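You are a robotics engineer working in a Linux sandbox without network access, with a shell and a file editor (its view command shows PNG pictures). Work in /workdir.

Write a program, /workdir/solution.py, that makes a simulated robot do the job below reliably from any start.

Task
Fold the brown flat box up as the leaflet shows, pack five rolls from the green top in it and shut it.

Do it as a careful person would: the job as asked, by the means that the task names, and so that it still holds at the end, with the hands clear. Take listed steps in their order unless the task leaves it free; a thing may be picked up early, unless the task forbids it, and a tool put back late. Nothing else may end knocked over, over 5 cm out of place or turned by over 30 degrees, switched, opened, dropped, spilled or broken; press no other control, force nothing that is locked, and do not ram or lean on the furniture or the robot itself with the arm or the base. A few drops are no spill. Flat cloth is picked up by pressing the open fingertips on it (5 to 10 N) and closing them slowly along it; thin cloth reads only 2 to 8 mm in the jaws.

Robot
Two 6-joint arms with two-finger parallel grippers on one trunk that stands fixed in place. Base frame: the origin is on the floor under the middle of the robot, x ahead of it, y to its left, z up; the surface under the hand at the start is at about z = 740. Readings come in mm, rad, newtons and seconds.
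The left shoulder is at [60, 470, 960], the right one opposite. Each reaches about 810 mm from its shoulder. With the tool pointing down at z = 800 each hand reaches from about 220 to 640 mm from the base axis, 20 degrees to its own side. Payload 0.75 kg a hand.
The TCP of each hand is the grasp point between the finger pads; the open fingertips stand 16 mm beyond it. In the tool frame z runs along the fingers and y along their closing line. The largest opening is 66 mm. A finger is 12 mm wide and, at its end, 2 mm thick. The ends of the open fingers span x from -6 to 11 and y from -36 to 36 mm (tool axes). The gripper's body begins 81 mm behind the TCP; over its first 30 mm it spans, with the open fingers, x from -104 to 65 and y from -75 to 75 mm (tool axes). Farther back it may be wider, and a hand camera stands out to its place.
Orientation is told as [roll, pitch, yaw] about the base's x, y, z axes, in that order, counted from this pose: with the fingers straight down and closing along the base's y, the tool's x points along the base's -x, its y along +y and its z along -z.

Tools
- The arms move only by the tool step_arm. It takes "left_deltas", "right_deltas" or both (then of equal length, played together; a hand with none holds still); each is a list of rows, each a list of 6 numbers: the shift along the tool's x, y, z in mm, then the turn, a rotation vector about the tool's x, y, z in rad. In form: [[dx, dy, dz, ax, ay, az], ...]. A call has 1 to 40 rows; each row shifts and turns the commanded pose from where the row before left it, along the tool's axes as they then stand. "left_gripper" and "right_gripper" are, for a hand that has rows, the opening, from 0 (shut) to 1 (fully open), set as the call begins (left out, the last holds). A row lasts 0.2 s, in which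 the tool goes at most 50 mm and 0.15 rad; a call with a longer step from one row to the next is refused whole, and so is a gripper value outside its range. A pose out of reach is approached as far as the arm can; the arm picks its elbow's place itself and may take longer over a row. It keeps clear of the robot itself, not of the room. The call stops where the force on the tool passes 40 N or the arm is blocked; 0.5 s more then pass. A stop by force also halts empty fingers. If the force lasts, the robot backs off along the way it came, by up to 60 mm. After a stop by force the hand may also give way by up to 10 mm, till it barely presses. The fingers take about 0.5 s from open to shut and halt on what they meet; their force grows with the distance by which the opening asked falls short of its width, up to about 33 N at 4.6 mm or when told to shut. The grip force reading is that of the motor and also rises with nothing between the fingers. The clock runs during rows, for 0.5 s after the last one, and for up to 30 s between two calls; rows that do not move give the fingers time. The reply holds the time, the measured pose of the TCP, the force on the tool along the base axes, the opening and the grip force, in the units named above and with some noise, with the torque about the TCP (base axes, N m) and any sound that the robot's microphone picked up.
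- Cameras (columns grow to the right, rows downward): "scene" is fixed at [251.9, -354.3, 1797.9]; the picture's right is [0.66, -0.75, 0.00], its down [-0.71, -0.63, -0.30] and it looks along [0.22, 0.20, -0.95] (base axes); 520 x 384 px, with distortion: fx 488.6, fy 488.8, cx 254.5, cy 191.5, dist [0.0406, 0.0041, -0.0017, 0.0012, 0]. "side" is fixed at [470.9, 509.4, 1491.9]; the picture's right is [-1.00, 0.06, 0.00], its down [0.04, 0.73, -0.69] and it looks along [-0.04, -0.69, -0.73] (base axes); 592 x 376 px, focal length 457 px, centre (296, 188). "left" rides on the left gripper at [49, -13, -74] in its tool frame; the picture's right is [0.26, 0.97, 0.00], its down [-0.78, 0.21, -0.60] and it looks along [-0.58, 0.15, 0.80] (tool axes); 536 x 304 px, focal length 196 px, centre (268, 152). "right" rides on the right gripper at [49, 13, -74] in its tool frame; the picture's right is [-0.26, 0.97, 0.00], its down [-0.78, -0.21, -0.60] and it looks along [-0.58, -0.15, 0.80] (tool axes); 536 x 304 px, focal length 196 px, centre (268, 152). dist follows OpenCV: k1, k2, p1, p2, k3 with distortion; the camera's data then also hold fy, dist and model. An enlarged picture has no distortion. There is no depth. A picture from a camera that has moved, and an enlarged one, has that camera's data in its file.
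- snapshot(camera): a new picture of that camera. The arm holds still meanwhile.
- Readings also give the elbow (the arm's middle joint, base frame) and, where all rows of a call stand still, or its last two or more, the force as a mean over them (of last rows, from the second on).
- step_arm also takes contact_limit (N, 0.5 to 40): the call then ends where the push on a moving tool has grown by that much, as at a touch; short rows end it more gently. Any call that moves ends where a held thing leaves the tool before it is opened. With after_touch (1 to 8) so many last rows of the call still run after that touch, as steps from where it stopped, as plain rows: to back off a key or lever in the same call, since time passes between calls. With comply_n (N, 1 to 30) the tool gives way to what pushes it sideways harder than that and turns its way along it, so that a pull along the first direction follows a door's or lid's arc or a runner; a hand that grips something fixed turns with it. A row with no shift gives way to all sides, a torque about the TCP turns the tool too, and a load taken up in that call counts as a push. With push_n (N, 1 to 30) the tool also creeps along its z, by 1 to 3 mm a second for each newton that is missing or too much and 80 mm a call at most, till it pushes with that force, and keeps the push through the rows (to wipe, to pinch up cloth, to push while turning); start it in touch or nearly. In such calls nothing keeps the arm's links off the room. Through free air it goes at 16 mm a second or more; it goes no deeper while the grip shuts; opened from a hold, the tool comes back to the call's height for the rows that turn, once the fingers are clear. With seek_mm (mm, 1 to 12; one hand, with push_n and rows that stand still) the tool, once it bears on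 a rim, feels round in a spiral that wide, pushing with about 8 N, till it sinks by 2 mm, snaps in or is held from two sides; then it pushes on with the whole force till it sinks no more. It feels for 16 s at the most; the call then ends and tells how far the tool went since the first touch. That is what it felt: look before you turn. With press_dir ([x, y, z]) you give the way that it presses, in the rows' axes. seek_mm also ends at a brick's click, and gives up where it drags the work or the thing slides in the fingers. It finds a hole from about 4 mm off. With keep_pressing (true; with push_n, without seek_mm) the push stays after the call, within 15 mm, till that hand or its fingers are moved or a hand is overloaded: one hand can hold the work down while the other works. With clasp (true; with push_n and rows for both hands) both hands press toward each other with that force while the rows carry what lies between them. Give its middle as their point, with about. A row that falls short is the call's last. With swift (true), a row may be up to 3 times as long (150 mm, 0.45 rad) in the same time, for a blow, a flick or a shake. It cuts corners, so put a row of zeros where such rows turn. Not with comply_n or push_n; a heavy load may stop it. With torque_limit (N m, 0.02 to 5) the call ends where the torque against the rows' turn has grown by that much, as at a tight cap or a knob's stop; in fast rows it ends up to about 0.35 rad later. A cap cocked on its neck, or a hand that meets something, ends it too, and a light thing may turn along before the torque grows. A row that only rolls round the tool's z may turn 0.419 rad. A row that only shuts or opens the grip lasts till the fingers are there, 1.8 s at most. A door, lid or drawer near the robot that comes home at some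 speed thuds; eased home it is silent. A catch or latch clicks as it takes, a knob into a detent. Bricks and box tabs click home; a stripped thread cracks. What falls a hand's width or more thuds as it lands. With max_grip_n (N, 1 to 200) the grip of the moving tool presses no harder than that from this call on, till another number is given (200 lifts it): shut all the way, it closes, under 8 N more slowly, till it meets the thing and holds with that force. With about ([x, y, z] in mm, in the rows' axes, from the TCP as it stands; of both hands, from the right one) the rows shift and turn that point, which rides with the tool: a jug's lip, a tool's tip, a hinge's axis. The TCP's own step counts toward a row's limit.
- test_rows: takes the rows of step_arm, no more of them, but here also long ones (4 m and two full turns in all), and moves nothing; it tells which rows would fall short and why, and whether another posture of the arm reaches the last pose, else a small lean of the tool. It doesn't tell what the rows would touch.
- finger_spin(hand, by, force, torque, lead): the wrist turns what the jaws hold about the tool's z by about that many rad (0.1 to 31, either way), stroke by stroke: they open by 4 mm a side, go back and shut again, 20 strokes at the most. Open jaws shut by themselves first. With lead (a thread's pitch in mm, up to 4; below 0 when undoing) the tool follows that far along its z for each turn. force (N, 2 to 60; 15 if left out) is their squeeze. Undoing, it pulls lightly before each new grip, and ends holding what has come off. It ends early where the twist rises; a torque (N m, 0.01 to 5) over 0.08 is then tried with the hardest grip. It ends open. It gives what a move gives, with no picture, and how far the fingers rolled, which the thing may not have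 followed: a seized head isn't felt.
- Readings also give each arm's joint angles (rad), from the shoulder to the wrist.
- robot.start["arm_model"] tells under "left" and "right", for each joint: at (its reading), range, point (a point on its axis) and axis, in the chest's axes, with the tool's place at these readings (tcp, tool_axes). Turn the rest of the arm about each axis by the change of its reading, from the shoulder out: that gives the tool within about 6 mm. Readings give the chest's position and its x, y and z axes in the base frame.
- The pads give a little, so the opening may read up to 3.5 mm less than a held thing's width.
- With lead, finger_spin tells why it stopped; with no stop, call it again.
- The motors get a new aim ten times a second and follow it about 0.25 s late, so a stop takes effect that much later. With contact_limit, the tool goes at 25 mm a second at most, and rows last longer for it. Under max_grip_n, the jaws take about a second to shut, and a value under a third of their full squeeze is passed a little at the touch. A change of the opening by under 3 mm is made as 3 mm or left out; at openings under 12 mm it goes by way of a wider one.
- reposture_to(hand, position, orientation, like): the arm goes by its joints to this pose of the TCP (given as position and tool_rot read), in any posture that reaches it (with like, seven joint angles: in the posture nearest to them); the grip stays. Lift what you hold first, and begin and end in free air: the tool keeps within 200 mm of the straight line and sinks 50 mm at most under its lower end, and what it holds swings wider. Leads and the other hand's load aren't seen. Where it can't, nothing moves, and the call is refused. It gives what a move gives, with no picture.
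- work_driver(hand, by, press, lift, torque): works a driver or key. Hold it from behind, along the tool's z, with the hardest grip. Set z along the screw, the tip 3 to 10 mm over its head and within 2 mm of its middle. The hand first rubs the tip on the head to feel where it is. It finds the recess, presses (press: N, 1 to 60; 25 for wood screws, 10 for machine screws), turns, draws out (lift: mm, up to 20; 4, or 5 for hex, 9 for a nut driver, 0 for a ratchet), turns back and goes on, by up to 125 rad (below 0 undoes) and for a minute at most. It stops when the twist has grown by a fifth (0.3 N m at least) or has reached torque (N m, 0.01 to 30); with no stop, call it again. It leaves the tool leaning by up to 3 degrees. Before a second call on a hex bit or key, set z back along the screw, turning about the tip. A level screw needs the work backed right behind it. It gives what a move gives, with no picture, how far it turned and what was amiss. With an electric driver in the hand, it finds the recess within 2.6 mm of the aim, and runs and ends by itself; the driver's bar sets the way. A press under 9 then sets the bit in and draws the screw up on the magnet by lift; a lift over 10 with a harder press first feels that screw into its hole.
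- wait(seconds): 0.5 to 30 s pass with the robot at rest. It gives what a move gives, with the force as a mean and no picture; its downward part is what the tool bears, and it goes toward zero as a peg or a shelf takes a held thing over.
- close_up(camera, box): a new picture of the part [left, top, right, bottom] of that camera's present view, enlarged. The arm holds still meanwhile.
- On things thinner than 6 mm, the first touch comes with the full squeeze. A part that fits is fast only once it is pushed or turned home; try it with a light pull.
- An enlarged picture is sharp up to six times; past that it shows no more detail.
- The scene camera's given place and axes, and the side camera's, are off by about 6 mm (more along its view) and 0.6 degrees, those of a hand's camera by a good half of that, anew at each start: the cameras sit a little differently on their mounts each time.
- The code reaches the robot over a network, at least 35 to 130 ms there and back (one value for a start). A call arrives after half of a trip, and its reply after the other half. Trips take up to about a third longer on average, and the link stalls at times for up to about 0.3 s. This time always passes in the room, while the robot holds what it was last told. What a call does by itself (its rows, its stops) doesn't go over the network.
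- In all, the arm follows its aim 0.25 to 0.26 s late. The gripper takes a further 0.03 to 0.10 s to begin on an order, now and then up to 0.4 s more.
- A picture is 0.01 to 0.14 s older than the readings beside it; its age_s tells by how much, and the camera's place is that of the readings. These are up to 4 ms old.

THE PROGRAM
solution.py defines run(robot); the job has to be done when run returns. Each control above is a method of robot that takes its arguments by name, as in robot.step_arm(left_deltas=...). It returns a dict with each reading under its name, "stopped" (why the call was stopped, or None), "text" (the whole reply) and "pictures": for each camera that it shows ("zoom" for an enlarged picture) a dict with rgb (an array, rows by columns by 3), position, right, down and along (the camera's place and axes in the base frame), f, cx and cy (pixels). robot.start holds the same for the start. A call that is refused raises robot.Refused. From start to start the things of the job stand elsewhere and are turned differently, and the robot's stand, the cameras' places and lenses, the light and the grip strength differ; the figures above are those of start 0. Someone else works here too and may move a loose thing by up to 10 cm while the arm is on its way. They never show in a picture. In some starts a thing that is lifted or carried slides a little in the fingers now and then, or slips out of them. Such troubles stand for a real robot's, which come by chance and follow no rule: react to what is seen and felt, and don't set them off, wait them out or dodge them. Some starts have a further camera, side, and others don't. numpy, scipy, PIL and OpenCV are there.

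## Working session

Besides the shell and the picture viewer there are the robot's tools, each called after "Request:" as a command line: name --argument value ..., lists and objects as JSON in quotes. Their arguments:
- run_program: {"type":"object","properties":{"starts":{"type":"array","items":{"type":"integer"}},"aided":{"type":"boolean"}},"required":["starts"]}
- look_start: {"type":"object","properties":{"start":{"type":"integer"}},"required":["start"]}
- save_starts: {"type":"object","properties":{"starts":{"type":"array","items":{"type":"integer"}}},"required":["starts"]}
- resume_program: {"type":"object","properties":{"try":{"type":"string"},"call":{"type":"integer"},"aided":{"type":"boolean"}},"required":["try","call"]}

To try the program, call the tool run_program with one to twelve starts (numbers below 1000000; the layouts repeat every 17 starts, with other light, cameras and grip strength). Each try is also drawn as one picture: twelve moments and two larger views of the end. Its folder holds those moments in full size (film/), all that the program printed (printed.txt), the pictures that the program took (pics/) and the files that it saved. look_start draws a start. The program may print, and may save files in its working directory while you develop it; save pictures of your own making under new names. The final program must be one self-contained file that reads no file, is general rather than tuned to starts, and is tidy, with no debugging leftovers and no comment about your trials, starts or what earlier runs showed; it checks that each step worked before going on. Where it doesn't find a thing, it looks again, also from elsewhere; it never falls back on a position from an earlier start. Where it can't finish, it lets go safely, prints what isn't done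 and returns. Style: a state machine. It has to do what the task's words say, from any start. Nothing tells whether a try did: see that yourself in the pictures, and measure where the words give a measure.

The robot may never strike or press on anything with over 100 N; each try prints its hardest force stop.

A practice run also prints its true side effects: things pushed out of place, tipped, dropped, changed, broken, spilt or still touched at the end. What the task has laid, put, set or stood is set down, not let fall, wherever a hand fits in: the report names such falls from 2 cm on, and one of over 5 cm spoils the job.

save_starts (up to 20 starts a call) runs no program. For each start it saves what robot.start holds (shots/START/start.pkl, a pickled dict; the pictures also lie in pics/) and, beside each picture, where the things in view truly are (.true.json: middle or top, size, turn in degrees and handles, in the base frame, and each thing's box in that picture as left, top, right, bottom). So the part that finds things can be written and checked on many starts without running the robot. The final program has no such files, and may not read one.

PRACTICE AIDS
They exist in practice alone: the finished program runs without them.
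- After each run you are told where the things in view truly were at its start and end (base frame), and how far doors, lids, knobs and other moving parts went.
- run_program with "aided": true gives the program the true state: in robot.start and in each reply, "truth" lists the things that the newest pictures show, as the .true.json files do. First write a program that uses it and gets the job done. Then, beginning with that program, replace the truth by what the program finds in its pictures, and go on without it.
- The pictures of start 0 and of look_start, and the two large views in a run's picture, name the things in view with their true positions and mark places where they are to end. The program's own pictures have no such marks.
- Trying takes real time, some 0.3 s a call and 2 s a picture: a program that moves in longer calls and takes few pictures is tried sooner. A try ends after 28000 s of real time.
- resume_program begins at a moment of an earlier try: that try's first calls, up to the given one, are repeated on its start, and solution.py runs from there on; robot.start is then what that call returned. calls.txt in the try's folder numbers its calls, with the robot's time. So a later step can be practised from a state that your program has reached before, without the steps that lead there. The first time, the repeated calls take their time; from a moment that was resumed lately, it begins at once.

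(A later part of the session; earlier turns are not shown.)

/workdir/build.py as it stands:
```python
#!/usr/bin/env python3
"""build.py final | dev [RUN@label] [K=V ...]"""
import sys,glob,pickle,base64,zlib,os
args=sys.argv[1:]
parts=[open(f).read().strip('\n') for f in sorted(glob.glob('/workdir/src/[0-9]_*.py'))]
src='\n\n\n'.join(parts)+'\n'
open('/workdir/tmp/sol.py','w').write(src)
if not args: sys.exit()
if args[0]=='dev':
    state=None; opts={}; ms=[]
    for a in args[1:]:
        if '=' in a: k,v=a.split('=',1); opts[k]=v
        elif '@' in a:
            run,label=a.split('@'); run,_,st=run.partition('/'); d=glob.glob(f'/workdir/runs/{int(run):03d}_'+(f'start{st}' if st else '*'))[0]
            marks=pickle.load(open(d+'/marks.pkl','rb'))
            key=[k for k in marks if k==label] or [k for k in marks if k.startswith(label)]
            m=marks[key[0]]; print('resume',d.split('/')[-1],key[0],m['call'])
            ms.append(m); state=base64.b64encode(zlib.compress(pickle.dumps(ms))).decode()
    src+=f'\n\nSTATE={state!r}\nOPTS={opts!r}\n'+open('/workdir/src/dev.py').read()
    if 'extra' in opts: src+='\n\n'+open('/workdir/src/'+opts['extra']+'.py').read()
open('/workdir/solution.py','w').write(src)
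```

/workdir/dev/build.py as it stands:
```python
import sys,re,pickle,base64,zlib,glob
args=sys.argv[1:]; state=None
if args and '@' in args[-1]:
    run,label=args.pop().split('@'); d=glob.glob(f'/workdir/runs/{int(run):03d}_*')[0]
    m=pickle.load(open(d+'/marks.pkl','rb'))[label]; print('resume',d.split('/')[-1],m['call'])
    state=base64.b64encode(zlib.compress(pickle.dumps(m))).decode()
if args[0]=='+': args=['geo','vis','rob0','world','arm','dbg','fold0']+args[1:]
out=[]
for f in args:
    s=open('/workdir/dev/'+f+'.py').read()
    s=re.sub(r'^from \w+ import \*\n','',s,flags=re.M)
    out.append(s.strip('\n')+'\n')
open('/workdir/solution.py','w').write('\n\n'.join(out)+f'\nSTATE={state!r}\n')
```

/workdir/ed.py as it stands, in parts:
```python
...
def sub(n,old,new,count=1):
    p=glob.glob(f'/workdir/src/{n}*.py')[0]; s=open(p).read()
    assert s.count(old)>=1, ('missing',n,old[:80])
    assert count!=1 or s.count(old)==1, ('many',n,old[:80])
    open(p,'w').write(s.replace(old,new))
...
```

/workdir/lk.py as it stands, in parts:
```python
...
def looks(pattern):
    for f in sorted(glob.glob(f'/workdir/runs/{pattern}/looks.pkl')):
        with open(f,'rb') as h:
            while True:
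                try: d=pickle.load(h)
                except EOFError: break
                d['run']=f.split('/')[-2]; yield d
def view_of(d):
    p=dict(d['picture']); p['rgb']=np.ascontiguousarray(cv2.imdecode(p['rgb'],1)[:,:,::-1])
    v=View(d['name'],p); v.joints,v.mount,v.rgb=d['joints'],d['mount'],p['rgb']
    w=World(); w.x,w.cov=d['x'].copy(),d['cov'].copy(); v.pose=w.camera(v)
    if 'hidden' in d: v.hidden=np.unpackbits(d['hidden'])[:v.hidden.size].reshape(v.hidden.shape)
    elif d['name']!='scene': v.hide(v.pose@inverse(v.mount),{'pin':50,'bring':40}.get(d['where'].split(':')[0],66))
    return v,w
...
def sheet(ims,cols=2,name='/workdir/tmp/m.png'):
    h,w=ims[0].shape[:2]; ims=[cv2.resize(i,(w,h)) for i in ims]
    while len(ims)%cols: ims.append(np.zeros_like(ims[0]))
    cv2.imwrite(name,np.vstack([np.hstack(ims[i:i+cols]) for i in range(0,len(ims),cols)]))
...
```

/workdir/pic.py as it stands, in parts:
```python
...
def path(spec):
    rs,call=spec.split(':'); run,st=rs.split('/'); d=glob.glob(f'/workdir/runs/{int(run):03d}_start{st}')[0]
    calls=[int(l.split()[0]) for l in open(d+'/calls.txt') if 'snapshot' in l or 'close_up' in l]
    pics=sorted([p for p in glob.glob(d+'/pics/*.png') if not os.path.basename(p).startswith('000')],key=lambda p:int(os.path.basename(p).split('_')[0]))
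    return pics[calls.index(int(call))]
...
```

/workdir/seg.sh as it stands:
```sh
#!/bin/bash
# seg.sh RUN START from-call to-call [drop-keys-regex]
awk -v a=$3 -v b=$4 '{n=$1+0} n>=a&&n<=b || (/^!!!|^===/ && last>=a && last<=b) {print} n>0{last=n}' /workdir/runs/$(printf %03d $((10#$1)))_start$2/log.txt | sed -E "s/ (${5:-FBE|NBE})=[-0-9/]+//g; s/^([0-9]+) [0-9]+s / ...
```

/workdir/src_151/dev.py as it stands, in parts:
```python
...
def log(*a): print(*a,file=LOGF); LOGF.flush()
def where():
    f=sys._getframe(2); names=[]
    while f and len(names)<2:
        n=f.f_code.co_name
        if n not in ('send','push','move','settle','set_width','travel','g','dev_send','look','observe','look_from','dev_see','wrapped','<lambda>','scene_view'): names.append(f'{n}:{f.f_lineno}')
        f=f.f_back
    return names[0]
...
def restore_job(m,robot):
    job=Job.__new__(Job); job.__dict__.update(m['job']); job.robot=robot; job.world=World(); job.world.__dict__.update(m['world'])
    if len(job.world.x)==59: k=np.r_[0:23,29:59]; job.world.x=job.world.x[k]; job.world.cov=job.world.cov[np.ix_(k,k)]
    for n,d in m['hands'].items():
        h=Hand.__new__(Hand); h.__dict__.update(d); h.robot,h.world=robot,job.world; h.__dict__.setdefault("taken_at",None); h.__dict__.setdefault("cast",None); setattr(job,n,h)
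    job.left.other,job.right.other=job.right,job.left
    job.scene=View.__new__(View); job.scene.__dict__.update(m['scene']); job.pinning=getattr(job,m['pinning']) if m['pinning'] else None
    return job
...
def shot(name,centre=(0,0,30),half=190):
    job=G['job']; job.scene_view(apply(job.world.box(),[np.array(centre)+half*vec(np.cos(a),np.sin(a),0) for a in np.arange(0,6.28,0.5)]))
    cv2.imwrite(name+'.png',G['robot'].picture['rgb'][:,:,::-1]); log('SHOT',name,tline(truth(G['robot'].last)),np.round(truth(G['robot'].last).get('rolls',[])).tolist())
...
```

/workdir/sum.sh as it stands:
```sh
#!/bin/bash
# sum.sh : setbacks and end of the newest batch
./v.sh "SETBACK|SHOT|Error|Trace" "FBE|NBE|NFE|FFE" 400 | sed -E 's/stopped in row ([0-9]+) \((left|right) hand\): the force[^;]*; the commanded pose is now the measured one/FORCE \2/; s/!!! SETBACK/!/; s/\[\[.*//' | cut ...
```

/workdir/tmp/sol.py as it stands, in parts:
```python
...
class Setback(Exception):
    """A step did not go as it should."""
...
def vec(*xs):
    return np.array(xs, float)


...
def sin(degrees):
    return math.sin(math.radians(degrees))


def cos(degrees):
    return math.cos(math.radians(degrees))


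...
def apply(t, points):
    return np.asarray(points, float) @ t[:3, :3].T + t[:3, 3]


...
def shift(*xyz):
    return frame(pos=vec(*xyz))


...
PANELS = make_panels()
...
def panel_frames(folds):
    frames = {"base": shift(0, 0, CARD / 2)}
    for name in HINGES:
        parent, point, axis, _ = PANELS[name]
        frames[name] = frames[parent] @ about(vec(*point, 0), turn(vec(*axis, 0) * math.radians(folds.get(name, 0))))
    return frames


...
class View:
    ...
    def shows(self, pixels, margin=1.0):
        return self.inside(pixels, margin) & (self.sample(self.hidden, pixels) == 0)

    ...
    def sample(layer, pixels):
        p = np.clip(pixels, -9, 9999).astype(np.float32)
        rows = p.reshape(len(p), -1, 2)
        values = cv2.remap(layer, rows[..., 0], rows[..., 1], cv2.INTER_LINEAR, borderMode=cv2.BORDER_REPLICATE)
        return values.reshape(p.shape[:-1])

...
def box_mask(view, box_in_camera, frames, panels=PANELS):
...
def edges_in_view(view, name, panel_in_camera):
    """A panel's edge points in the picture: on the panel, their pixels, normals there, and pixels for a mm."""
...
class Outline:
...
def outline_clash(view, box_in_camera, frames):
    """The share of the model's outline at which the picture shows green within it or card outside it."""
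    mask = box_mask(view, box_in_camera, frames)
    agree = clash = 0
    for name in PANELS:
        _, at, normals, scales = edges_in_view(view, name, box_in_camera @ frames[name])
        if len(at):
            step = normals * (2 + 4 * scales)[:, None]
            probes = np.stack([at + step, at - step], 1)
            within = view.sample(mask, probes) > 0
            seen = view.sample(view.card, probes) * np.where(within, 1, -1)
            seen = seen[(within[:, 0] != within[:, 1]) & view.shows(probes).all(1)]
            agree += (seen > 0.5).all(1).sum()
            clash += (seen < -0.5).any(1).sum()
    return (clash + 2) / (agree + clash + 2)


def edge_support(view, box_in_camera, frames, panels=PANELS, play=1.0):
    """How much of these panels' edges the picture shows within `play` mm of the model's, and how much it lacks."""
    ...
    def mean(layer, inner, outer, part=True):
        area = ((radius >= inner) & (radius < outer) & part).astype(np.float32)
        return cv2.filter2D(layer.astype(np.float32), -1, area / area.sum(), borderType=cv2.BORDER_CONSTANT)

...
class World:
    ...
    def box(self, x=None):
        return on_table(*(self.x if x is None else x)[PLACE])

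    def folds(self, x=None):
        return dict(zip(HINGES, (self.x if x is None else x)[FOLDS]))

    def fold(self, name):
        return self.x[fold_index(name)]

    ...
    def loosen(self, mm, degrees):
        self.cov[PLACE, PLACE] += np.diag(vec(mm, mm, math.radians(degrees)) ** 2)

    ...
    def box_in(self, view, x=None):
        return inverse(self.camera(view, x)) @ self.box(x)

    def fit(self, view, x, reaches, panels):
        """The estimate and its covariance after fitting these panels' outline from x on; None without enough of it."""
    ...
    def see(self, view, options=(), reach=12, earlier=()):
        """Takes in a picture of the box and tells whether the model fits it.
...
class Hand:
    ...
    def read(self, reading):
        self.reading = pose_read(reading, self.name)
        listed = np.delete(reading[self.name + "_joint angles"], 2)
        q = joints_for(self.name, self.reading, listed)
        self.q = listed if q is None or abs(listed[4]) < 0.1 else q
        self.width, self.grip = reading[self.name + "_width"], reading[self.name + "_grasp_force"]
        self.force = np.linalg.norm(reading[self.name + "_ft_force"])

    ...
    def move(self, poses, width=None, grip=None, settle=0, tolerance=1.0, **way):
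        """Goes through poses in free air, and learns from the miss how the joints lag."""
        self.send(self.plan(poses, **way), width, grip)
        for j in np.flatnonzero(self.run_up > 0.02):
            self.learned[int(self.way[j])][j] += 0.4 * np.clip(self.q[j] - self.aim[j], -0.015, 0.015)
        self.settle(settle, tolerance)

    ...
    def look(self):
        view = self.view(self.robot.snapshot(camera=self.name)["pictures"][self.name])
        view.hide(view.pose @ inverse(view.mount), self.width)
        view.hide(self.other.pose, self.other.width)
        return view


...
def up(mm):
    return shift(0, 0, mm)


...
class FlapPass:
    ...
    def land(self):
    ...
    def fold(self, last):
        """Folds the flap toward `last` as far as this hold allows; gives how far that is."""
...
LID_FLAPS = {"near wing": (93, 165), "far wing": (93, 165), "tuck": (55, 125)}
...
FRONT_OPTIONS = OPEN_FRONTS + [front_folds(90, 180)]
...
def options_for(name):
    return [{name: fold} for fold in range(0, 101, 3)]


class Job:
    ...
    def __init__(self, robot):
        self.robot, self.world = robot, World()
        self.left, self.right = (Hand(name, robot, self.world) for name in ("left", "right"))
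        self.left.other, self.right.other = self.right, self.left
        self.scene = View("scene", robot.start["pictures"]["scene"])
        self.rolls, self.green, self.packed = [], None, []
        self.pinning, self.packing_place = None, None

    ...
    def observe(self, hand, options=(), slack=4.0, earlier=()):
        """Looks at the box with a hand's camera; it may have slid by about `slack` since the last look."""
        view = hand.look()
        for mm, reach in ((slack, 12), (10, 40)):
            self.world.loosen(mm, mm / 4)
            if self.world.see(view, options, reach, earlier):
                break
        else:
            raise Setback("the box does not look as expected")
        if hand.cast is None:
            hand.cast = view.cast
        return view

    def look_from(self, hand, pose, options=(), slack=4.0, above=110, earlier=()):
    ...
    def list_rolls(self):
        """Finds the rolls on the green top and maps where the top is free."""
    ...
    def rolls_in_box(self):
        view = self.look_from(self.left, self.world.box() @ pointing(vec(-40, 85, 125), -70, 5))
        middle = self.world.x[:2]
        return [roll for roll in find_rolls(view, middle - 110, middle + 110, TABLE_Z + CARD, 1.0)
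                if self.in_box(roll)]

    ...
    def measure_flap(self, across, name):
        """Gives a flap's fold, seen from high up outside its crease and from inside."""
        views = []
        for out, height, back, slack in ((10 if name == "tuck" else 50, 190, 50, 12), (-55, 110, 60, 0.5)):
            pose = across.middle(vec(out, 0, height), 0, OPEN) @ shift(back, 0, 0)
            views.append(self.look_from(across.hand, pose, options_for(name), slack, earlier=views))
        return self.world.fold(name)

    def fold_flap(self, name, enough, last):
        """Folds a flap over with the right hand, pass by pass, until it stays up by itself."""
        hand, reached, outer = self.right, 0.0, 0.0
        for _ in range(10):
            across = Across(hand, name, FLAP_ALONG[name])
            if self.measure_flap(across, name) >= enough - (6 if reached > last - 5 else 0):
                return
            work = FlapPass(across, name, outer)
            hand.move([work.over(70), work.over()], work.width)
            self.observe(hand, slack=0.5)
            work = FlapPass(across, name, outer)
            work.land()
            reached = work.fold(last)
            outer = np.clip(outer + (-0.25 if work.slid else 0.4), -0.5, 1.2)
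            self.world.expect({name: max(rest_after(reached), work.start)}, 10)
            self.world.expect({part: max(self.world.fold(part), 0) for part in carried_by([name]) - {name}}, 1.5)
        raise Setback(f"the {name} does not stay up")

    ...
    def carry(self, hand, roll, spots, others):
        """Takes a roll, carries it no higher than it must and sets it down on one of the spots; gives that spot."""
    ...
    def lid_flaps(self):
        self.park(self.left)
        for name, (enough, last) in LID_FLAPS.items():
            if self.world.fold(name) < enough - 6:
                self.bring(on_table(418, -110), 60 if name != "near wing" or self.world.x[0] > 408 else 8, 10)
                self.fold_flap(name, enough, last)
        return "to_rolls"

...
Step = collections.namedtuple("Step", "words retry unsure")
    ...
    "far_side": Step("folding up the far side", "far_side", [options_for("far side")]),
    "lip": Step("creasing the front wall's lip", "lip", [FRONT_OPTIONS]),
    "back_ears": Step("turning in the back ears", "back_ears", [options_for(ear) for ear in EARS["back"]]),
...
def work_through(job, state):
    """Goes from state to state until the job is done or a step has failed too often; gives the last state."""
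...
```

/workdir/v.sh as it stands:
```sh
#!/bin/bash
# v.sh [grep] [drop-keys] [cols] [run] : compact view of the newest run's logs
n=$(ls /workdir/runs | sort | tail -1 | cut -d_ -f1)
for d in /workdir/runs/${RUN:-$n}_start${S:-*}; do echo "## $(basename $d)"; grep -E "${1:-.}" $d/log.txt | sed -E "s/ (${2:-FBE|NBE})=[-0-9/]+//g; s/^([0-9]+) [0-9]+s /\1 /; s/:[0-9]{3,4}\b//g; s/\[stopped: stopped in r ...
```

```bash
cd /workdir && cat > tmp/t_bring.py <<'E'
import sys; sys.path.insert(0,'/workdir')
from lk import *
from multiprocessing import Pool
def one(d):
    out=[]
    for mode in (0,1):
        v,w=view_of(d)
        f=w.fold('near side')
        opts=[{'near side':f+k} for k in range(-12,13,2)] if mode else ()
        ok=w.see(v,opts,d['reach'])
        b=d['truth'].get('box',(np.nan,)*4)
        out.append((ok,w.fold('near side')-d['truth'].get('near side',np.nan),w.x[0]-b[0],w.x[1]-b[1]))
    return d['run'],d['n'],out
if __name__=='__main__':
    ds=[d for p in ('14[7]_*','15[02]_*') for d in looks(p) if d['where'].startswith('bring') and d['reach']==12]
    print(len(ds))
    with Pool(8) as p: R=p.map(one,ds)
    A=np.array([r[2] for r in R],float)
    for m in (0,1):
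        ok=A[:,m,0]>0
        print(m,'fails',(~ok).sum(),'NS err',np.nanmean(A[ok,m,1]).round(2),np.nanstd(A[ok,m,1]).round(2),np.nanmax(np.abs(A[ok,m,1])).round(1),'x',np.nanmean(A[ok,m,2]).round(2),np.nanstd(A[ok,m,2]).round(2),'y',np.nanstd(A[ok,m,3]).round(2))
    for r in R:
        if not(r[2][0][0] and r[2][1][0]) or abs(r[2][1][1])>5: print(r[0],r[1],np.array(r[2],float).round(1).tolist())
E
nproc; time python3 tmp/t_bring.py
```

```text
2
219
0 fails 3 NS err 0.94 0.94 3.6 x -3.7 4.68 y 2.67
1 fails 0 NS err 1.01 2.18 13.3 x -3.5 4.82 y 2.66
147_start328 298 [[1.0, 3.2, -8.1, -4.0], [1.0, 8.6, -9.6, -4.4]]
150_start403 156 [[1.0, 1.8, 1.1, -0.3], [1.0, 5.5, -2.4, -1.1]]
150_start406 167 [[1.0, 1.0, 1.6, -3.6], [1.0, 5.6, -2.7, -4.1]]
150_start408 341 [[1.0, 0.0, -5.5, -5.1], [1.0, 11.7, -17.0, -10.6]]
150_start409 522 [[1.0, -0.6, -3.3, -5.8], [1.0, 5.7, -3.5, -5.8]]
150_start410 168 [[1.0, 1.7, -11.4, -6.2], [1.0, 5.6, -15.0, -7.1]]
150_start410 175 [[1.0, 1.4, -11.3, -4.1], [1.0, 9.2, -19.2, -7.0]]
152_start413 510 [[1.0, 0.5, -1.3, -2.5], [1.0, 5.0, -1.4, -1.4]]
152_start414 249 [[0.0, 3.1, -1.9, -2.8], [1.0, 7.0, -9.4, -3.8]]
152_start414 256 [[0.0, 1.5, -3.3, -1.3], [1.0, 6.9, -9.3, -5.2]]
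152_start414 263 [[0.0, 1.2, -3.3, -1.3], [1.0, 6.5, -9.2, -5.4]]
152_start414 270 [[1.0, 1.1, -3.7, -7.2], [1.0, 7.0, -9.4, -4.9]]
152_start417 166 [[1.0, 1.2, -0.5, -2.4], [1.0, 13.3, -12.1, -3.9]]
152_start418 284 [[1.0, 2.9, -10.8, -5.1], [1.0, 5.7, -13.6, -6.2]]
real	0m42.896s
user	1m23.327s
sys	0m0.687s
```

```bash
cd /workdir && n=$(awk 'NR<770 && $1+0>0{n=$1} END{print n}' runs/152_start417/log.txt); ./seg.sh 152 417 $((n-22)) $((n+14)) "FBE|NBE|FFE|NFE|FS|NS|front|inner|rim" 170
```

```text
742 fold R3 tip 2,-285,18 miss 2,0,2 w58 g0 F10,3,2 | FW=89 NW=92 tuck=29 box 404 -77 -3 
743 fold R3 tip 1,-290,11 miss 1,-0,2 w62 g0 F10,5,-1 | FW=89 NW=92 tuck=29 box 404 -76 -3 
744 fold R5 tip 2,-289,68 miss 2,0,0 w62 g0 F-0,-2,-7 | FW=89 NW=92 tuck=29 box 403 -76 -3 
745 measure_flap R8 tip -50,-298,191 miss 0,-0,-1 w66 g0 F10,5,0 | FW=89 NW=92 tuck=29 box 403 -76 -3 
746 SEE right measure_flap ok clash 0.02 0.2s box 405 -79 -3.1 err [ 1.9 -2.7 -0.1] tuck=28/29
747 measure_flap R8 tip -60,-233,112 miss -0,1,1 w66 g0 F-8,-6,1 | FW=89 NW=92 tuck=29 box 403 -76 -3 
748 SEE right measure_flap ok clash 0.01 0.3s box 406 -78 -3.2 err [ 3.1 -2.1 -0.2] tuck=29/29
749 fold_flap R6 tip -1,-299,37 miss -1,-0,-1 w66 g0 F1,1,5 | FW=89 NW=92 tuck=29 box 403 -76 -3 
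750 SEE right fold_flap ok clash 0.03 0.1s box 406 -78 -3.3 err [ 3.  -1.9 -0.3]
751 land R1 tip -1,-299,35 miss -1,-1,-3 w66 g0 F6,1,0 | FW=89 NW=92 tuck=29 box 403 -76 -3 
752 land R1 tip 1,-297,37 miss 1,1,-1 w66 g0 F-0,-0,-8 | FW=89 NW=92 tuck=29 box 403 -76 -3 
753 land R3 tip -1,-298,8 miss -1,1,1 w66 g0 F2,1,5 | FW=89 NW=92 tuck=29 box 403 -76 -3 
754 land R1 tip 3,-298,7 miss 3,1,-0 w66 g0 F-6,-2,4 | FW=89 NW=92 tuck=29 box 403 -76 -3 
755 land R1 tip 1,-298,6 miss 1,-0,-1 w66 g0 F9,4,-7 | FW=89 NW=92 tuck=29 box 403 -76 -3 
756 land R4 tip 0,-299,2 miss 0,-1,1 w66 g1 F1,2,24 | FW=89 NW=92 tuck=29 box 403 -76 -3 
757 fold R1 tip 0,-297,2 miss 0,1,1 w60 g9 F3,4,23 | FW=89 NW=92 tuck=29 box 403 -77 -3 
758 fold R8 tip 0,-294,8 miss 0,-4,1 w56 g6 F-12,-12,24 | FW=89 NW=92 tuck=48 box 403 -77 -3 
759 fold R6 tip 1,-287,13 miss 1,-2,2 w50 g8 F-8,-16,26 | FW=89 NW=92 tuck=66 box 409 -74 -4 
760 fold R6 tip 1,-276,14 miss 1,3,0 w39 g0 F-5,-11,22 | FW=89 NW=92 tuck=86 box 409 -66 -4 
761 fold R5 tip 0,-272,15 miss 0,2,1 w34 g0 F-6,-14,26 | FW=89 NW=92 tuck=102 box 409 -66 -4 
762 fold R3 tip 0,-267,10 miss 0,2,1 w19 g0 F-5,-12,24 | FW=89 NW=92 tuck=123 box 408 -66 -4 
763 fold R1 tip -0,-267,10 miss -0,1,1 w20 g0 F-9,-13,18 | FW=89 NW=92 tuck=122 box 408 -66 -4 
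764 fold R2 tip 1,-271,18 miss 1,3,3 w32 g0 F-5,-6,3 | FW=89 lid=-2 NW=92 tuck=106 box 408 -66 -4 UP 744 1 [force]
!!! SETBACK lid_flaps stopped in row 2 (right hand): the force on the tool passed its limit at 41 N (the readings are from after the stop); the commanded pose is now the 
766 let_go R2 tip 0,-273,19 miss -0,-2,1 w42 g0 F-0,0,12 | FW=89 NW=92 tuck=90 box 407 -65 -4 
767 let_go R5 tip 3,-217,68 miss 1,0,-2 w44 g0 F-0,-1,-7 | FW=89 NW=92 tuck=65 box 410 -33 -4 
768 park R17 tip -79,-527,245 miss -1,0,1 w66 g0 F9,-3,2 | NW=92 tuck=65 box 410 -33 -4 
769 SEE scene locate ok clash 0.09 0.2s box 414 -36 -4.1 err [ 4.2 -3.  -0.1] tuck=29/65
770 SEE scene recover ok clash 0.10 0.5s box 415 -35 -4.2 err [ 4.6 -1.8 -0.2] tuck=29/65 NW=98/92
770 SEE scene recover ok clash 0.10 0.4s box 415 -35 -4.2 err [ 4.7 -1.6 -0.2] tuck=29/65 NW=98/92
770 SEE scene recover ok clash 0.00 0.4s box 415 -35 -4.2 err [ 4.7 -1.5 -0.2] tuck=64/65 NW=98/92
=== MARK lid_flaps.770 real 710
=== MARK to_rolls.770 real 710
771 hold_front L14 tip -42,83,71 miss -2,5,-6 w36 g0 F-5,7,3 | box 410 -33 -4 
772 SEE left hold_front ok clash 0.02 0.1s box 413 -34 -4.4 err [ 3.2 -0.8 -0.4]
773 hold_front L4 tip -39,78,30 miss 1,-0,-2 w36 g0 F3,-2,4 | box 410 -33 -4 
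774 hold_front L1 tip -40,79,29 miss -0,1,-2 w36 g0 F9,-12,-6 | box 410 -33 -4 
775 hold_front L2 tip -40,79,30 miss -0,1,-2 w8 g33 F9,-13,0 | box 410 -32 -4 
776 to_rolls L7 tip -69,167,32 miss 2,0,0 w8 g33 F8,-10,-7 | box 394 62 0 UP 744 0 
777 to_rolls L1 tip -71,169,32 miss 0,2,-1 w8 g33 F9,-11,-7 | box 393 63 0 UP 744 0 
778 let_front_go L2 tip -39,80,32 miss 1,2,-0 w34 g0 F-2,3,-0 | box 393 63 0 
```

```bash
cd /workdir && python3 - <<'E'
from ed import *
sub(6,'''        """Looks at the box with a hand's camera; it may have slid by about `slack` since the last look."""
        view = hand.look()
        for mm, reach in ((slack, 12), (10, 40)):
            self.world.loosen(mm, mm / 4)
            if self.world.see(view, options, reach, earlier):
                break
        else:
            raise Setback("the box does not look as expected")
        if hand.cast is None:
            hand.cast = view.cast
        return view
''','''        """Looks at the box with a hand's camera, if need be from farther back. It may have slid by about `slack`."""
        for again in (False, True):
            if again:
                hand.move([hand.goal @ shift(0, 0, -55)], step=20)
            view = hand.look()
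            for mm, reach in ((slack, 12), (10, 40)):
                self.world.loosen(mm, mm / 4)
                if self.world.see(view, options, reach, earlier):
                    hand.cast = view.cast if hand.cast is None else hand.cast
                    return view
        raise Setback("the box does not look as expected")
''')
sub(6,'''        self.rolls, self.green, self.packed = [], None, []
''','''        self.rolls, self.green, self.packed, self.creased = [], None, [], set()
''')
sub(6,'''            if self.measure_flap(across, name) >= enough - (6 if reached > last - 5 else 0):
                return
''','''            if self.measure_flap(across, name) >= enough - (6 if reached > last - 5 else 0) and name in self.creased:
                return
''')
sub(6,'''            work.land()
            reached = work.fold(last)
''','''            work.land()
            self.creased.add(name)
            reached = work.fold(last)
''')
sub(6,'''            if self.world.fold(name) < enough - 6:
''','''            if self.world.fold(name) < enough - 6 or name not in self.creased:
''')
sub(6,'''Step("creasing the front wall's lip", "lip", [FRONT_OPTIONS]),''','''Step("creasing the front wall's lip", "lip", [options_for("rim")]),''')
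E
sed -i "s/job=Job.__new__(Job); job.__dict__.update(m\['job'\]);/job=Job.__new__(Job); job.creased={'near side','far side'}; job.__dict__.update(m['job']);/" src/dev.py
./build.py dev 152/414@lip.247 truth=0 setbacks=4 stop=lid_flaps
```

```text
resume 152_start414 lip.247 247
```

Request:
resume_program --try "152_start414" --call 247 --aided true

```text
start 414: the program ran to its end; ended at 803 s after 237 calls; force stops 0; side effects: none; picture: runs/153_start414/film.png
truly, at the start (base frame, mm): brown flat box middle [450.0, -174.0, 741.0], turned 171.0 degrees; roll middle [397.0, 75.0, 750.0], turned -90.0 degrees; brown flat box inside top [449.0, -176.0, 743.0], turned 171.0 degrees; roll middle [610.0, 74.0, 750.0], turned 110.0 degrees; roll middle [544.0, 189.0, 750.0], turned 81.0 degrees; roll middle [440.0, 222.0, 750.0], turned -47.0 degrees; roll middle [495.0, 76.0, 750.0], turned 17.0 degrees; brown flat box right front ear middle [335.0, -47.0, 741.0], turned to -0.0 degrees (shut 90.0, open 0.0); brown flat box right side middle [318.0, -153.0, 741.0], turned to 0.0 degrees (shut 90.0, open 0.0); brown flat box front wall middle [467.0, -68.0, 741.0], turned to -0.0 degrees (shut 90.0, open 0.0); brown flat box wall top middle [472.0, -38.0, 741.0], turned to -0.0 degrees (shut 90.0, open 0.0); brown flat box inner wall middle [476.0, -9.0, 741.0], turned to -0.0 degrees (shut 90.0, open 0.0); brown flat box right back ear middle [301.0, -259.0, 741.0], turned to 0.0 degrees (shut 90.0, open 0.0); brown flat box back wall middle [432.0, -281.0, 741.0], turned to -0.0 degrees (shut 90.0, open 0.0); brown flat box left front ear middle [598.0, -90.0, 741.0], turned to -0.0 degrees (shut 90.0, open 0.0); brown flat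 box left side middle [581.0, -196.0, 741.0], turned to 0.0 degrees (shut 90.0, open 0.0)
truly, at the end (base frame, mm): brown flat box middle [378.0, -87.0, 742.0], turned 178.0 degrees; roll middle [329.0, 211.0, 750.0], turned 12.0 degrees; brown flat box inside top [378.0, -88.0, 743.0], turned 178.0 degrees; roll middle [392.0, 182.0, 750.0], turned -52.0 degrees; roll middle [377.0, 257.0, 750.0], turned 63.0 degrees; roll middle [440.0, 222.0, 750.0], turned -47.0 degrees; roll middle [544.0, 189.0, 750.0], turned 81.0 degrees; brown flat box wall top middle [381.0, -8.0, 794.0], turned to 92.7 degrees (shut 90.0, open 0.0); brown flat box inner wall middle [381.0, -12.0, 768.0], turned to 86.5 degrees (shut 90.0, open 0.0); brown flat box front wall middle [381.0, -5.0, 768.0], turned to 89.5 degrees (shut 90.0, open 0.0); brown flat box left front ear middle [458.0, -11.0, 768.0], turned to 89.6 degrees (shut 90.0, open 0.0); brown flat box right front ear middle [304.0, -5.0, 768.0], turned to 89.6 degrees (shut 90.0, open 0.0); brown flat box left side middle [485.0, -91.0, 768.0], turned to 89.6 degrees (shut 90.0, open 0.0); brown flat box right side middle [272.0, -83.0, 768.0], turned to 89.6 degrees (shut 90.0, open 0.0); brown flat box left back ear middle [453.0, -168.0, 768.0], turned to 90.0 degrees (shut 90.0, open 0.0); brown flat box right back ear middle [298.0, -163.0, 768.0], turned to 88.6 degrees (shut 90.0, open 0.0)
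truly, parts that move: brown flat box right front ear turns from 90 (shut) to 0 (open) degrees: -0 at the start, -11.5 to 168.1 on the way, 89.6 at the end; brown flat box right side turns from 90 (shut) to 0 (open) degrees: 0 at the start, 0 to 140.1 on the way, 89.6 at the end; brown flat box front wall turns from 90 (shut) to 0 (open) degrees: -0 at the start, -1.2 to 90.7 on the way, 89.5 at the end; brown flat box wall top turns from 90 (shut) to 0 (open) degrees: -0 at the start, -0.2 to 98.5 on the way, 92.7 at the end; brown flat box inner wall turns from 90 (shut) to 0 (open) degrees: -0 at the start, -1.3 to 111.2 on the way, 86.5 at the end; brown flat box right back ear turns from 90 (shut) to 0 (open) degrees: 0 at the start, -11.4 to 170.8 on the way, 88.6 at the end; brown flat box back wall turns from 90 (shut) to 0 (open) degrees: -0 at the start, -0.1 to 2.1 on the way, -0 at the end; brown flat box left front ear turns from 90 (shut) to 0 (open) degrees: -0 at the start, -27.1 to 172 on the way, 89.6 at the end
```

```bash
cd /workdir && ./sum.sh; ./seg.sh 153 414 247 275 "FBE|NBE|FFE|NFE" 150
```

```text
## 153_start414
! lip the box does not look as expected observe <- bring <- lip
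SHOT end FS=90 front=90 inner=86 NS=90 rim=93 box 378 -87 -2 
248 bring R8 tip -109,1,83 miss 1,1,2 w40 g0 F1,1,6 | FS=80 NS=76 box 380 -246 -2 
249 SEE right bring FAIL clash 0.80 0.1s box 378 -249 -1.4 err [-1.9 -2.8  0.6] NS=80/76
249 SEE right bring FAIL clash 0.80 0.1s box 378 -249 -1.4 err [-1.9 -2.8  0.6] NS=80/76
250 bring R3 tip -116,1,135 miss 0,1,-1 w40 g0 F1,-0,-7 | FS=80 NS=76 box 380 -246 -2 
251 SEE right bring FAIL clash 0.72 0.1s box 378 -249 -1.4 err [-1.9 -2.8  0.6] NS=80/76
251 SEE right bring FAIL clash 0.72 0.1s box 378 -249 -1.4 err [-1.9 -2.8  0.6] NS=80/76
!!! SETBACK lip the box does not look as expected observe <- bring:1455 <- lip:1895
252 park R16 tip -72,-353,245 miss -0,1,1 w66 g0 F-7,3,-4 | box 380 -246 -2 
253 SEE scene locate ok clash 0.05 0.2s box 377 -248 -1.4 err [-3.1 -1.6  0.6] 
254 SEE scene recover ok clash 0.03 0.4s box 377 -247 -1.5 err [-3.3 -1.3  0.5] 
=== MARK lip.254 real 6
255 bring R17 tip -110,0,82 miss 0,0,1 w40 g0 F1,0,4 | FS=80 NS=76 box 380 -246 -2 
256 SEE right bring FAIL clash 0.70 0.1s box 377 -247 -1.5 err [-3.3 -1.3  0.5] 
256 SEE right bring FAIL clash 0.70 0.1s box 377 -247 -1.5 err [-3.3 -1.3  0.5] 
257 bring R3 tip -116,-1,136 miss -0,-1,0 w40 g0 F2,0,-8 | FS=80 NS=76 box 380 -246 -2 
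258 SEE right bring ok clash 0.24 0.1s box 376 -250 -0.9 err [-3.9 -4.2  1.1] 
259 bring R7 tip -110,-0,37 miss 0,-0,1 w40 g0 F-1,1,5 | FS=80 NS=76 box 380 -246 -2 
260 bring R1 tip -110,-1,36 miss 1,-1,-0 w40 g0 F2,2,5 | FS=80 NS=76 box 380 -246 -2 
261 bring R1 tip -110,-1,36 miss 1,-1,-0 w2 g33 F1,-1,6 | FS=80 NS=83 box 379 -245 -1 UP 743 1 
262 bring R7 tip -66,-6,35 miss -0,-0,-0 w2 g33 F-6,-4,6 | FS=80 NS=84 box 422 -250 -1 
263 bring R1 tip -109,-0,35 miss 1,-0,-1 w40 g0 F-5,-3,4 | FS=80 NS=78 box 422 -250 -1 
264 bring R3 tip -109,-1,106 miss 1,-1,-0 w40 g0 F-1,-0,-7 | FS=80 NS=78 box 422 -250 -1 
265 SEE right bring ok clash 0.03 0.1s box 419 -254 -0.7 err [-3.1 -4.3  0.3] 
266 measure_flap R18 tip -51,183,189 miss -1,-1,-2 w66 g0 F-10,-14,-3 | FS=80 NS=78 box 422 -250 -1 
267 SEE right measure_flap ok clash 0.02 0.4s box 421 -251 -0.4 err [-1.1 -1.3  0.6] rim=3/-0
268 measure_flap R8 tip -59,80,112 miss 1,0,1 w66 g0 F9,10,-2 | FS=80 NS=78 box 422 -250 -1 
269 SEE right measure_flap ok clash 0.02 0.5s box 421 -253 -0.5 err [-1.3 -2.6  0.5] rim=5/-0
270 fold_flap R6 tip -2,160,24 miss -2,-4,-6 w66 g0 F-6,-7,3 | FS=80 NS=78 box 422 -250 -1 
271 SEE right fold_flap ok clash 0.05 0.1s box 421 -251 -0.4 err [-1.1 -1.4  0.6]
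272 land R1 tip 1,163,29 miss 1,-1,-1 w66 g0 F-11,-11,2 | FS=80 NS=78 box 422 -250 -1 
273 land R1 tip 1,165,30 miss 1,1,0 w66 g0 F12,13,-5 | FS=80 NS=78 box 422 -250 -1 
274 land R2 tip -1,165,3 miss -1,1,-2 w66 g0 F3,3,4 | FS=80 NS=78 box 422 -250 -1 
275 land R1 tip -1,164,3 miss -1,-0,-2 w66 g0 F-11,-12,4 | FS=80 NS=78 box 422 -250 -1 
```

```bash
cd /workdir && cat > tmp/t_clash.py <<'E'
import sys; sys.path.insert(0,'/workdir')
from lk import *
import sol
ims=[]
for d in looks('153_start414'):
    if d['n'] in (249,251) and d['reach']==12:
        v,w=view_of(d)
        x=w.fit(v,w.x,[12,6],PANELS); x=x[0] if x else w.x
        f=w.fit(v,x,(8,4,2,1.5),PANELS)
        print(d['n'],'fit',f is not None, v.cast)
        for xx in (w.x,f[0] if f else x):
            B=w.box_in(v,xx); fr=panel_frames(w.folds(xx)); print(xx[:3],outline_clash(v,B,fr),edge_support(v,B,fr))
            S=1.5
            im=cv2.resize(np.clip(v.rgb[:,:,::-1]*1.0,0,255).astype(np.uint8),None,fx=S,fy=S)
            cm=cv2.resize(v.card,None,fx=S,fy=S); im[cm<-0.5]=im[cm<-0.5]*0.6+np.array([0,90,0])
            mask=box_mask(v,B,fr)
            for name in PANELS:
                _,at,normals,scales=edges_in_view(v,name,B@fr[name])
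                if len(at):
                    step=normals*(2+4*scales)[:,None]; probes=np.stack([at+step,at-step],1)
                    within=v.sample(mask,probes)>0
                    seen=v.sample(v.card,probes)*np.where(within,1,-1)
                    use=(within[:,0]!=within[:,1])&v.shows(probes).all(1)
                    for p,s,a in zip(probes[use],seen[use],at[use]):
                        cv2.circle(im,tuple(int(c) for c in a*S),1,(255,255,0),-1)
                        for q,t in zip(p,s): cv2.circle(im,tuple(int(c) for c in q*S),2,(0,0,255) if t<-0.5 else (255,0,0) if t>0.5 else (255,255,255),-1)
            ims.append(im)
sheet(ims)
E
python3 tmp/t_clash.py
```

```text
249 fit True [-0.  0.]
[ 378.1 -248.8   -0. ] 0.7857142857142857 [145.4   2.4]
[ 374.6 -248.3   -0. ] 0.39344262295081966 [163.2   0. ]
251 fit True [-0.  0.]
[ 378.1 -248.8   -0. ] 0.7208121827411168 [162.    3.7]
[ 374.2 -249.1   -0. ] 0.3373493975903614 [178.5   0. ]
```

View /workdir/tmp/m.png

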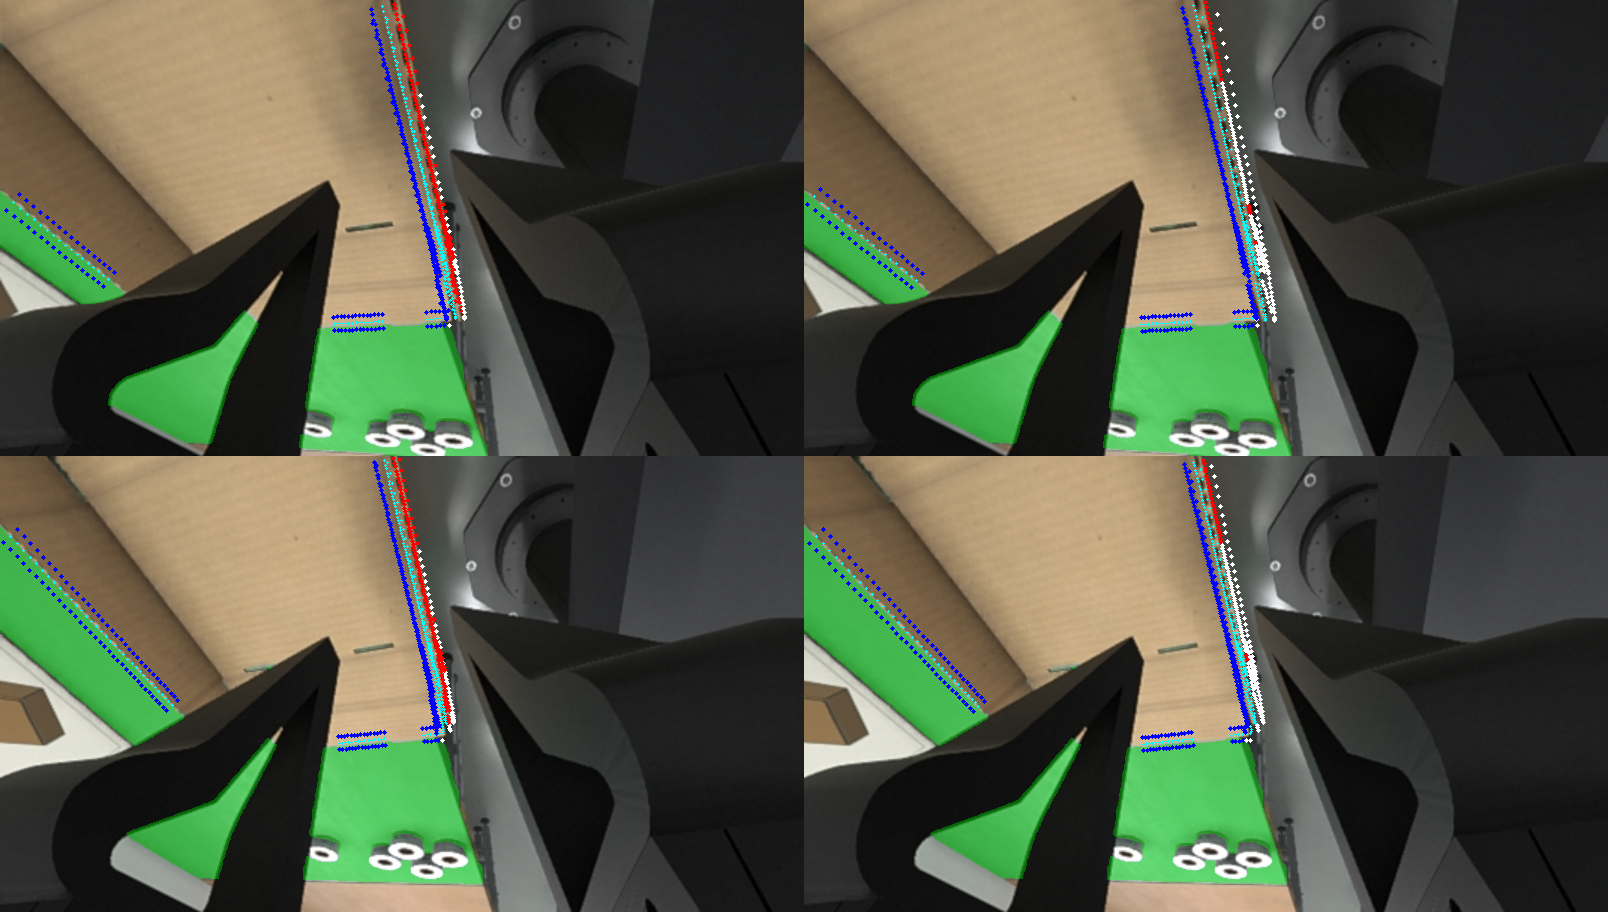

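```bash
cd /workdir && cat > tmp/t_clash2.py <<'E'
import sys; sys.path.insert(0,'/workdir')
from lk import *
import sol
from multiprocessing import Pool
old=sol.outline_clash
def new(view, box_in_camera, frames):
    mask = box_mask(view, box_in_camera, frames)
    agree = clash = 0
    for name in PANELS:
        _, at, normals, scales = edges_in_view(view, name, box_in_camera @ frames[name])
        if len(at):
            steps = np.stack([normals, -normals], 1) * (2 + 4 * scales)[:, None, None]
            probes = at[:, None] + steps
            within = view.sample(mask, probes) + view.sample(mask, probes - 0.45 * steps) > 0
            seen = view.sample(view.card, probes) * np.where(within, 1, -1)
            seen = seen[(within[:, 0] != within[:, 1]) & view.shows(probes).all(1)]
            agree += (seen > 0.5).all(1).sum()
            clash += (seen < -0.5).any(1).sum()
    return (clash + 2) / (agree + clash + 2)
def one(d):
    v,w=view_of(d); rng=np.random.default_rng(d['n'])
    if not d['ok']:
        out=[]
        for f in (old,new):
            sol.outline_clash=f; v,w=view_of(d); ok=w.see(v,d['options'],d['reach']); b=d['truth'].get('box',(np.nan,)*4)
            out.append((ok,round(w.x[0]-b[0]),round(w.x[1]-b[1])) if np.isfinite(b[0]) else ok)
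        return ('rej',d['run'],d['n'],d['where'],d['reach'],out)
    w.x=d['after'].copy(); fr=panel_frames(w.folds()); r=[]
    for mm in (0,8,16):
        x=w.x.copy(); a=rng.uniform(0,6.28); x[:2]+=mm*np.array([np.cos(a),np.sin(a)])
        B=w.box_in(v,x); r+= [old(v,B,fr),new(v,B,fr)]
    return ('ok',d['run'],d['n'],d['where'],r)
def gen():
    for p in ('147_*','15[02]_*'):
        for i,d in enumerate(looks(p)):
            if not d['ok'] or i%3==0: yield d
if __name__=='__main__':
    with Pool(2) as p: R=list(p.imap(one,gen(),8))
    A=np.array([r[4] for r in R if r[0]=='ok']); print(len(A))
    np.set_printoptions(precision=3)
    print('share rejected (old,new) at 0, 8, 16 mm',(A>=0.25).mean(0)); print('pct 90,99',np.percentile(A[:,:2],[90,99,100],axis=0))
    for r in R:
        if r[0]=='rej' or r[4][1]>0.2: print(*r[:4],np.round(r[4],2) if r[0]=='ok' else r[4:])
E
time python3 tmp/t_clash2.py
```

```text
1170
share rejected (old,new) at 0, 8, 16 mm [0.    0.    0.462 0.442 0.939 0.941]
pct 90,99 [[0.034 0.043]
 [0.096 0.145]
 [0.212 0.222]]
rej 147_start327 439 press_tabs_home:1641 (12, [(False, 14, -2), (False, 14, -2)])
rej 147_start328 518 press_tabs_home:1641 (12, [(False, 19, -4), (False, 19, -4)])
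rej 147_start335 510 press_tabs_home:1641 (12, [(False, 26, 2), (False, 26, 2)])
rej 150_start400 270 measure_flap:1482 (12, [(False, 15, -5), (False, 15, -5)])
rej 150_start403 755 measure_flap:1482 (12, [(False, 0, -32), (False, 0, -32)])
rej 150_start409 250 measure_flap:1482 (12, [(False, 14, -9), (False, 14, -9)])
rej 150_start409 250 measure_flap:1482 (40, [(False, 14, -9), (False, 14, -9)])
rej 150_start410 458 press_tabs_home:1648 (12, [(False, 14, -4), (False, 14, -4)])
ok 150_start411 324 sweep_ear:1510 [0.2  0.21 0.67 0.67 0.55 0.55]
rej 152_start412 720 measure_flap:1489 (12, [(False, -12, -32), (False, -12, -32)])
rej 152_start414 225 measure_flap:1489 (12, [(False, 16, -8), (False, 16, -8)])
rej 152_start414 249 bring:1455 (12, [(False, -2, -3), (True, -6, -3)])
rej 152_start414 249 bring:1455 (40, [(False, -2, -3), (True, -6, -2)])
rej 152_start414 256 bring:1455 (12, [(False, -3, -1), (True, -4, -9)])
rej 152_start414 256 bring:1455 (40, [(False, -3, -1), (True, -4, -14)])
rej 152_start414 263 bring:1455 (12, [(False, -3, -1), (True, -4, -8)])
rej 152_start414 263 bring:1455 (40, [(False, -3, -1), (True, -4, -14)])
rej 152_start415 5 calibrate:1350 (12, [(False, 5, -12), (False, 5, -12)])
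rej 152_start416 451 press_tabs_home:1655 (12, [(False, 18, 3), (False, 18, 3)])
rej 152_start417 476 press_tabs_home:1655 (12, [(False, 24, -2), (False, 24, -2)])
ok 152_start419 446 bring:1455 [0.09 0.22 0.15 0.19 0.95 0.95]
real	0m59.625s
user	1m54.013s
sys	0m2.916s
```

```bash
cd /workdir && python3 - <<'E'
s=open('tmp/t_clash2.py').read()
a=s.index("            within = view.sample(mask, probes) + view"); b=s.index("    return (clash + 2)")
s=s[:a]+'''            within, near = (view.sample(mask, places) > 0 for places in (probes, probes - 0.45 * steps))
            seen = view.sample(view.card, probes) * np.where(within, 1, -1)
            counts = (within[:, 0] != within[:, 1]) & view.shows(probes).all(1)
            agree += (seen > 0.5).all(1)[counts].sum()
            clash += ((seen < -0.5) & (near == within)).any(1)[counts].sum()
'''+s[b:]
open('tmp/t_clash2.py','w').write(s)
E
time python3 tmp/t_clash2.py | grep -v "False, .*False"
```

```text
1170
share rejected (old,new) at 0, 8, 16 mm [0.    0.    0.462 0.424 0.939 0.928]
pct 90,99 [[0.034 0.031]
 [0.096 0.08 ]
 [0.212 0.2  ]]
rej 152_start414 249 bring:1455 (12, [(False, -2, -3), (True, -6, -3)])
rej 152_start414 249 bring:1455 (40, [(False, -2, -3), (True, -6, -2)])
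rej 152_start414 256 bring:1455 (12, [(False, -3, -1), (True, -4, -9)])
rej 152_start414 256 bring:1455 (40, [(False, -3, -1), (True, -4, -14)])
rej 152_start414 263 bring:1455 (12, [(False, -3, -1), (True, -4, -8)])
rej 152_start414 263 bring:1455 (40, [(False, -3, -1), (True, -4, -14)])
real	1m3.285s
user	2m0.293s
sys	0m2.855s
```

```bash
cd /workdir && python3 - <<'E'
from ed import *
sub(2,'''            step = normals * (2 + 4 * scales)[:, None]
            probes = np.stack([at + step, at - step], 1)
            within = view.sample(mask, probes) > 0
            seen = view.sample(view.card, probes) * np.where(within, 1, -1)
            seen = seen[(within[:, 0] != within[:, 1]) & view.shows(probes).all(1)]
            agree += (seen > 0.5).all(1).sum()
            clash += (seen < -0.5).any(1).sum()
''','''            steps = np.stack([normals, -normals], 1) * (2 + 4 * scales)[:, None, None]
            probes = at[:, None] + steps
            within, halfway = (view.sample(mask, places) > 0 for places in (probes, probes - 0.45 * steps))
            seen = view.sample(view.card, probes) * np.where(within, 1, -1)
            on_outline = (within[:, 0] != within[:, 1]) & view.shows(probes).all(1)
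            agree += (seen > 0.5).all(1)[on_outline].sum()
            clash += ((seen < -0.5) & (halfway == within)).any(1)[on_outline].sum()
''')
E
grep -l pass_side_wall runs/15*/log.txt runs/14[7-9]*/log.txt; cat src/x1.py src/x2.py src/x3.py; ls runs | grep -c 146; ls runs/146_start329
```

```text
def experiment(job):
    R=G['robot']
    job.press_tabs_home()
    def zoom(name):
        h=job.right
        v=h.look()
        B=job.world.box(); tip=apply(job.left.pose,TIP)
        pts=[tip+B[:3,:3]@vec(a,-5,b) for a in (-35,35) for b in (-25,15)]
        at=v.project(pts)
        part=np.clip([*at.min(0),*at.max(0)],0,[*v.size]*2)
        p=R.close_up(camera='right',box=[int(x) for x in part])['pictures']['zoom']
        cv2.imwrite(name+'.png',p['rgb'][:,:,::-1])
    job.right.move([job.world.box() @ pointing(vec(0,-40,100),90,40,180)],OPEN)
    zoom('a')
    job.right.move([job.world.box() @ pointing(vec(60,0,100),130,40,180)],OPEN)
    zoom('b')
    job.left.move([up(60) @ job.left.goal])
    job.right.move([job.world.box() @ pointing(vec(40,-40,170),110,40,180)],OPEN)
    zoom('c')
    p=R.snapshot(camera='left')['pictures']['left']; cv2.imwrite('d.png',p['rgb'][:,:,::-1])
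def experiment(job):
    job.press_rim_level()
    job.bring(on_table(418,-130),8,3)
    for i in range(3):
        job.robot.wait(seconds=30)
    job.bring(on_table(398,-80),8,3)
def experiment(job):
    grid = level_grid(*ROLL_AREA, 5, TABLE_Z)
    for view in job.views_of_top(grid[::10, ::10].reshape(-1, 3)):
        log('FOUND',view.name,np.round(find_rolls(view,*ROLL_AREA)).tolist())
    job.list_rolls(); log('FOUND',np.round(job.rolls).tolist())
10
calls.txt
film
film.png
pics
printed.txt
solution.py
```

```bash
cd /workdir && cat > src/x4.py <<'E'
def experiment(job):
    job.creased |= {"rim", *LID_FLAPS}
    job.rolls_in_box()
    for spot in ((160, 10), (165, 85)):
        i = int(np.argmin([np.linalg.norm(r - (500, 200)) + 1000 * (r[1] < 160) for r in job.rolls]))
        others = job.rolls[:i] + job.rolls[i + 1:]
        hand = job.left
        target = apply(job.world.box(), vec(*spot, 0))[:2]
        via = apply(job.world.box(), vec(spot[0], 160, 0))[:2]
        log('move', job.rolls[i], 'to', target)
        old = hand.travel
        def travel(goal, width=None, above=110.0, then=(), **way):
            if hand.taken_at is not None:
                old(up(60) @ hand.goal, above=90); return old(goal, width, 100, then, **way)
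            return old(goal, width, above, then, **way)
        hand.travel = travel
        job.rolls[i] = job.carry(hand, job.rolls[i], [target], others)
        del hand.travel
    job.list_rolls(); log('rolls', np.round(job.rolls).tolist())
    shot('before')
    print('last state', work_through(job, 'pack'))
E
./build.py dev 152/421@pack 152/413@pack truth=0 setbacks=4 extra=x4
```

```text
resume 152_start421 pack.752 752
resume 152_start413 pack.757 757
```

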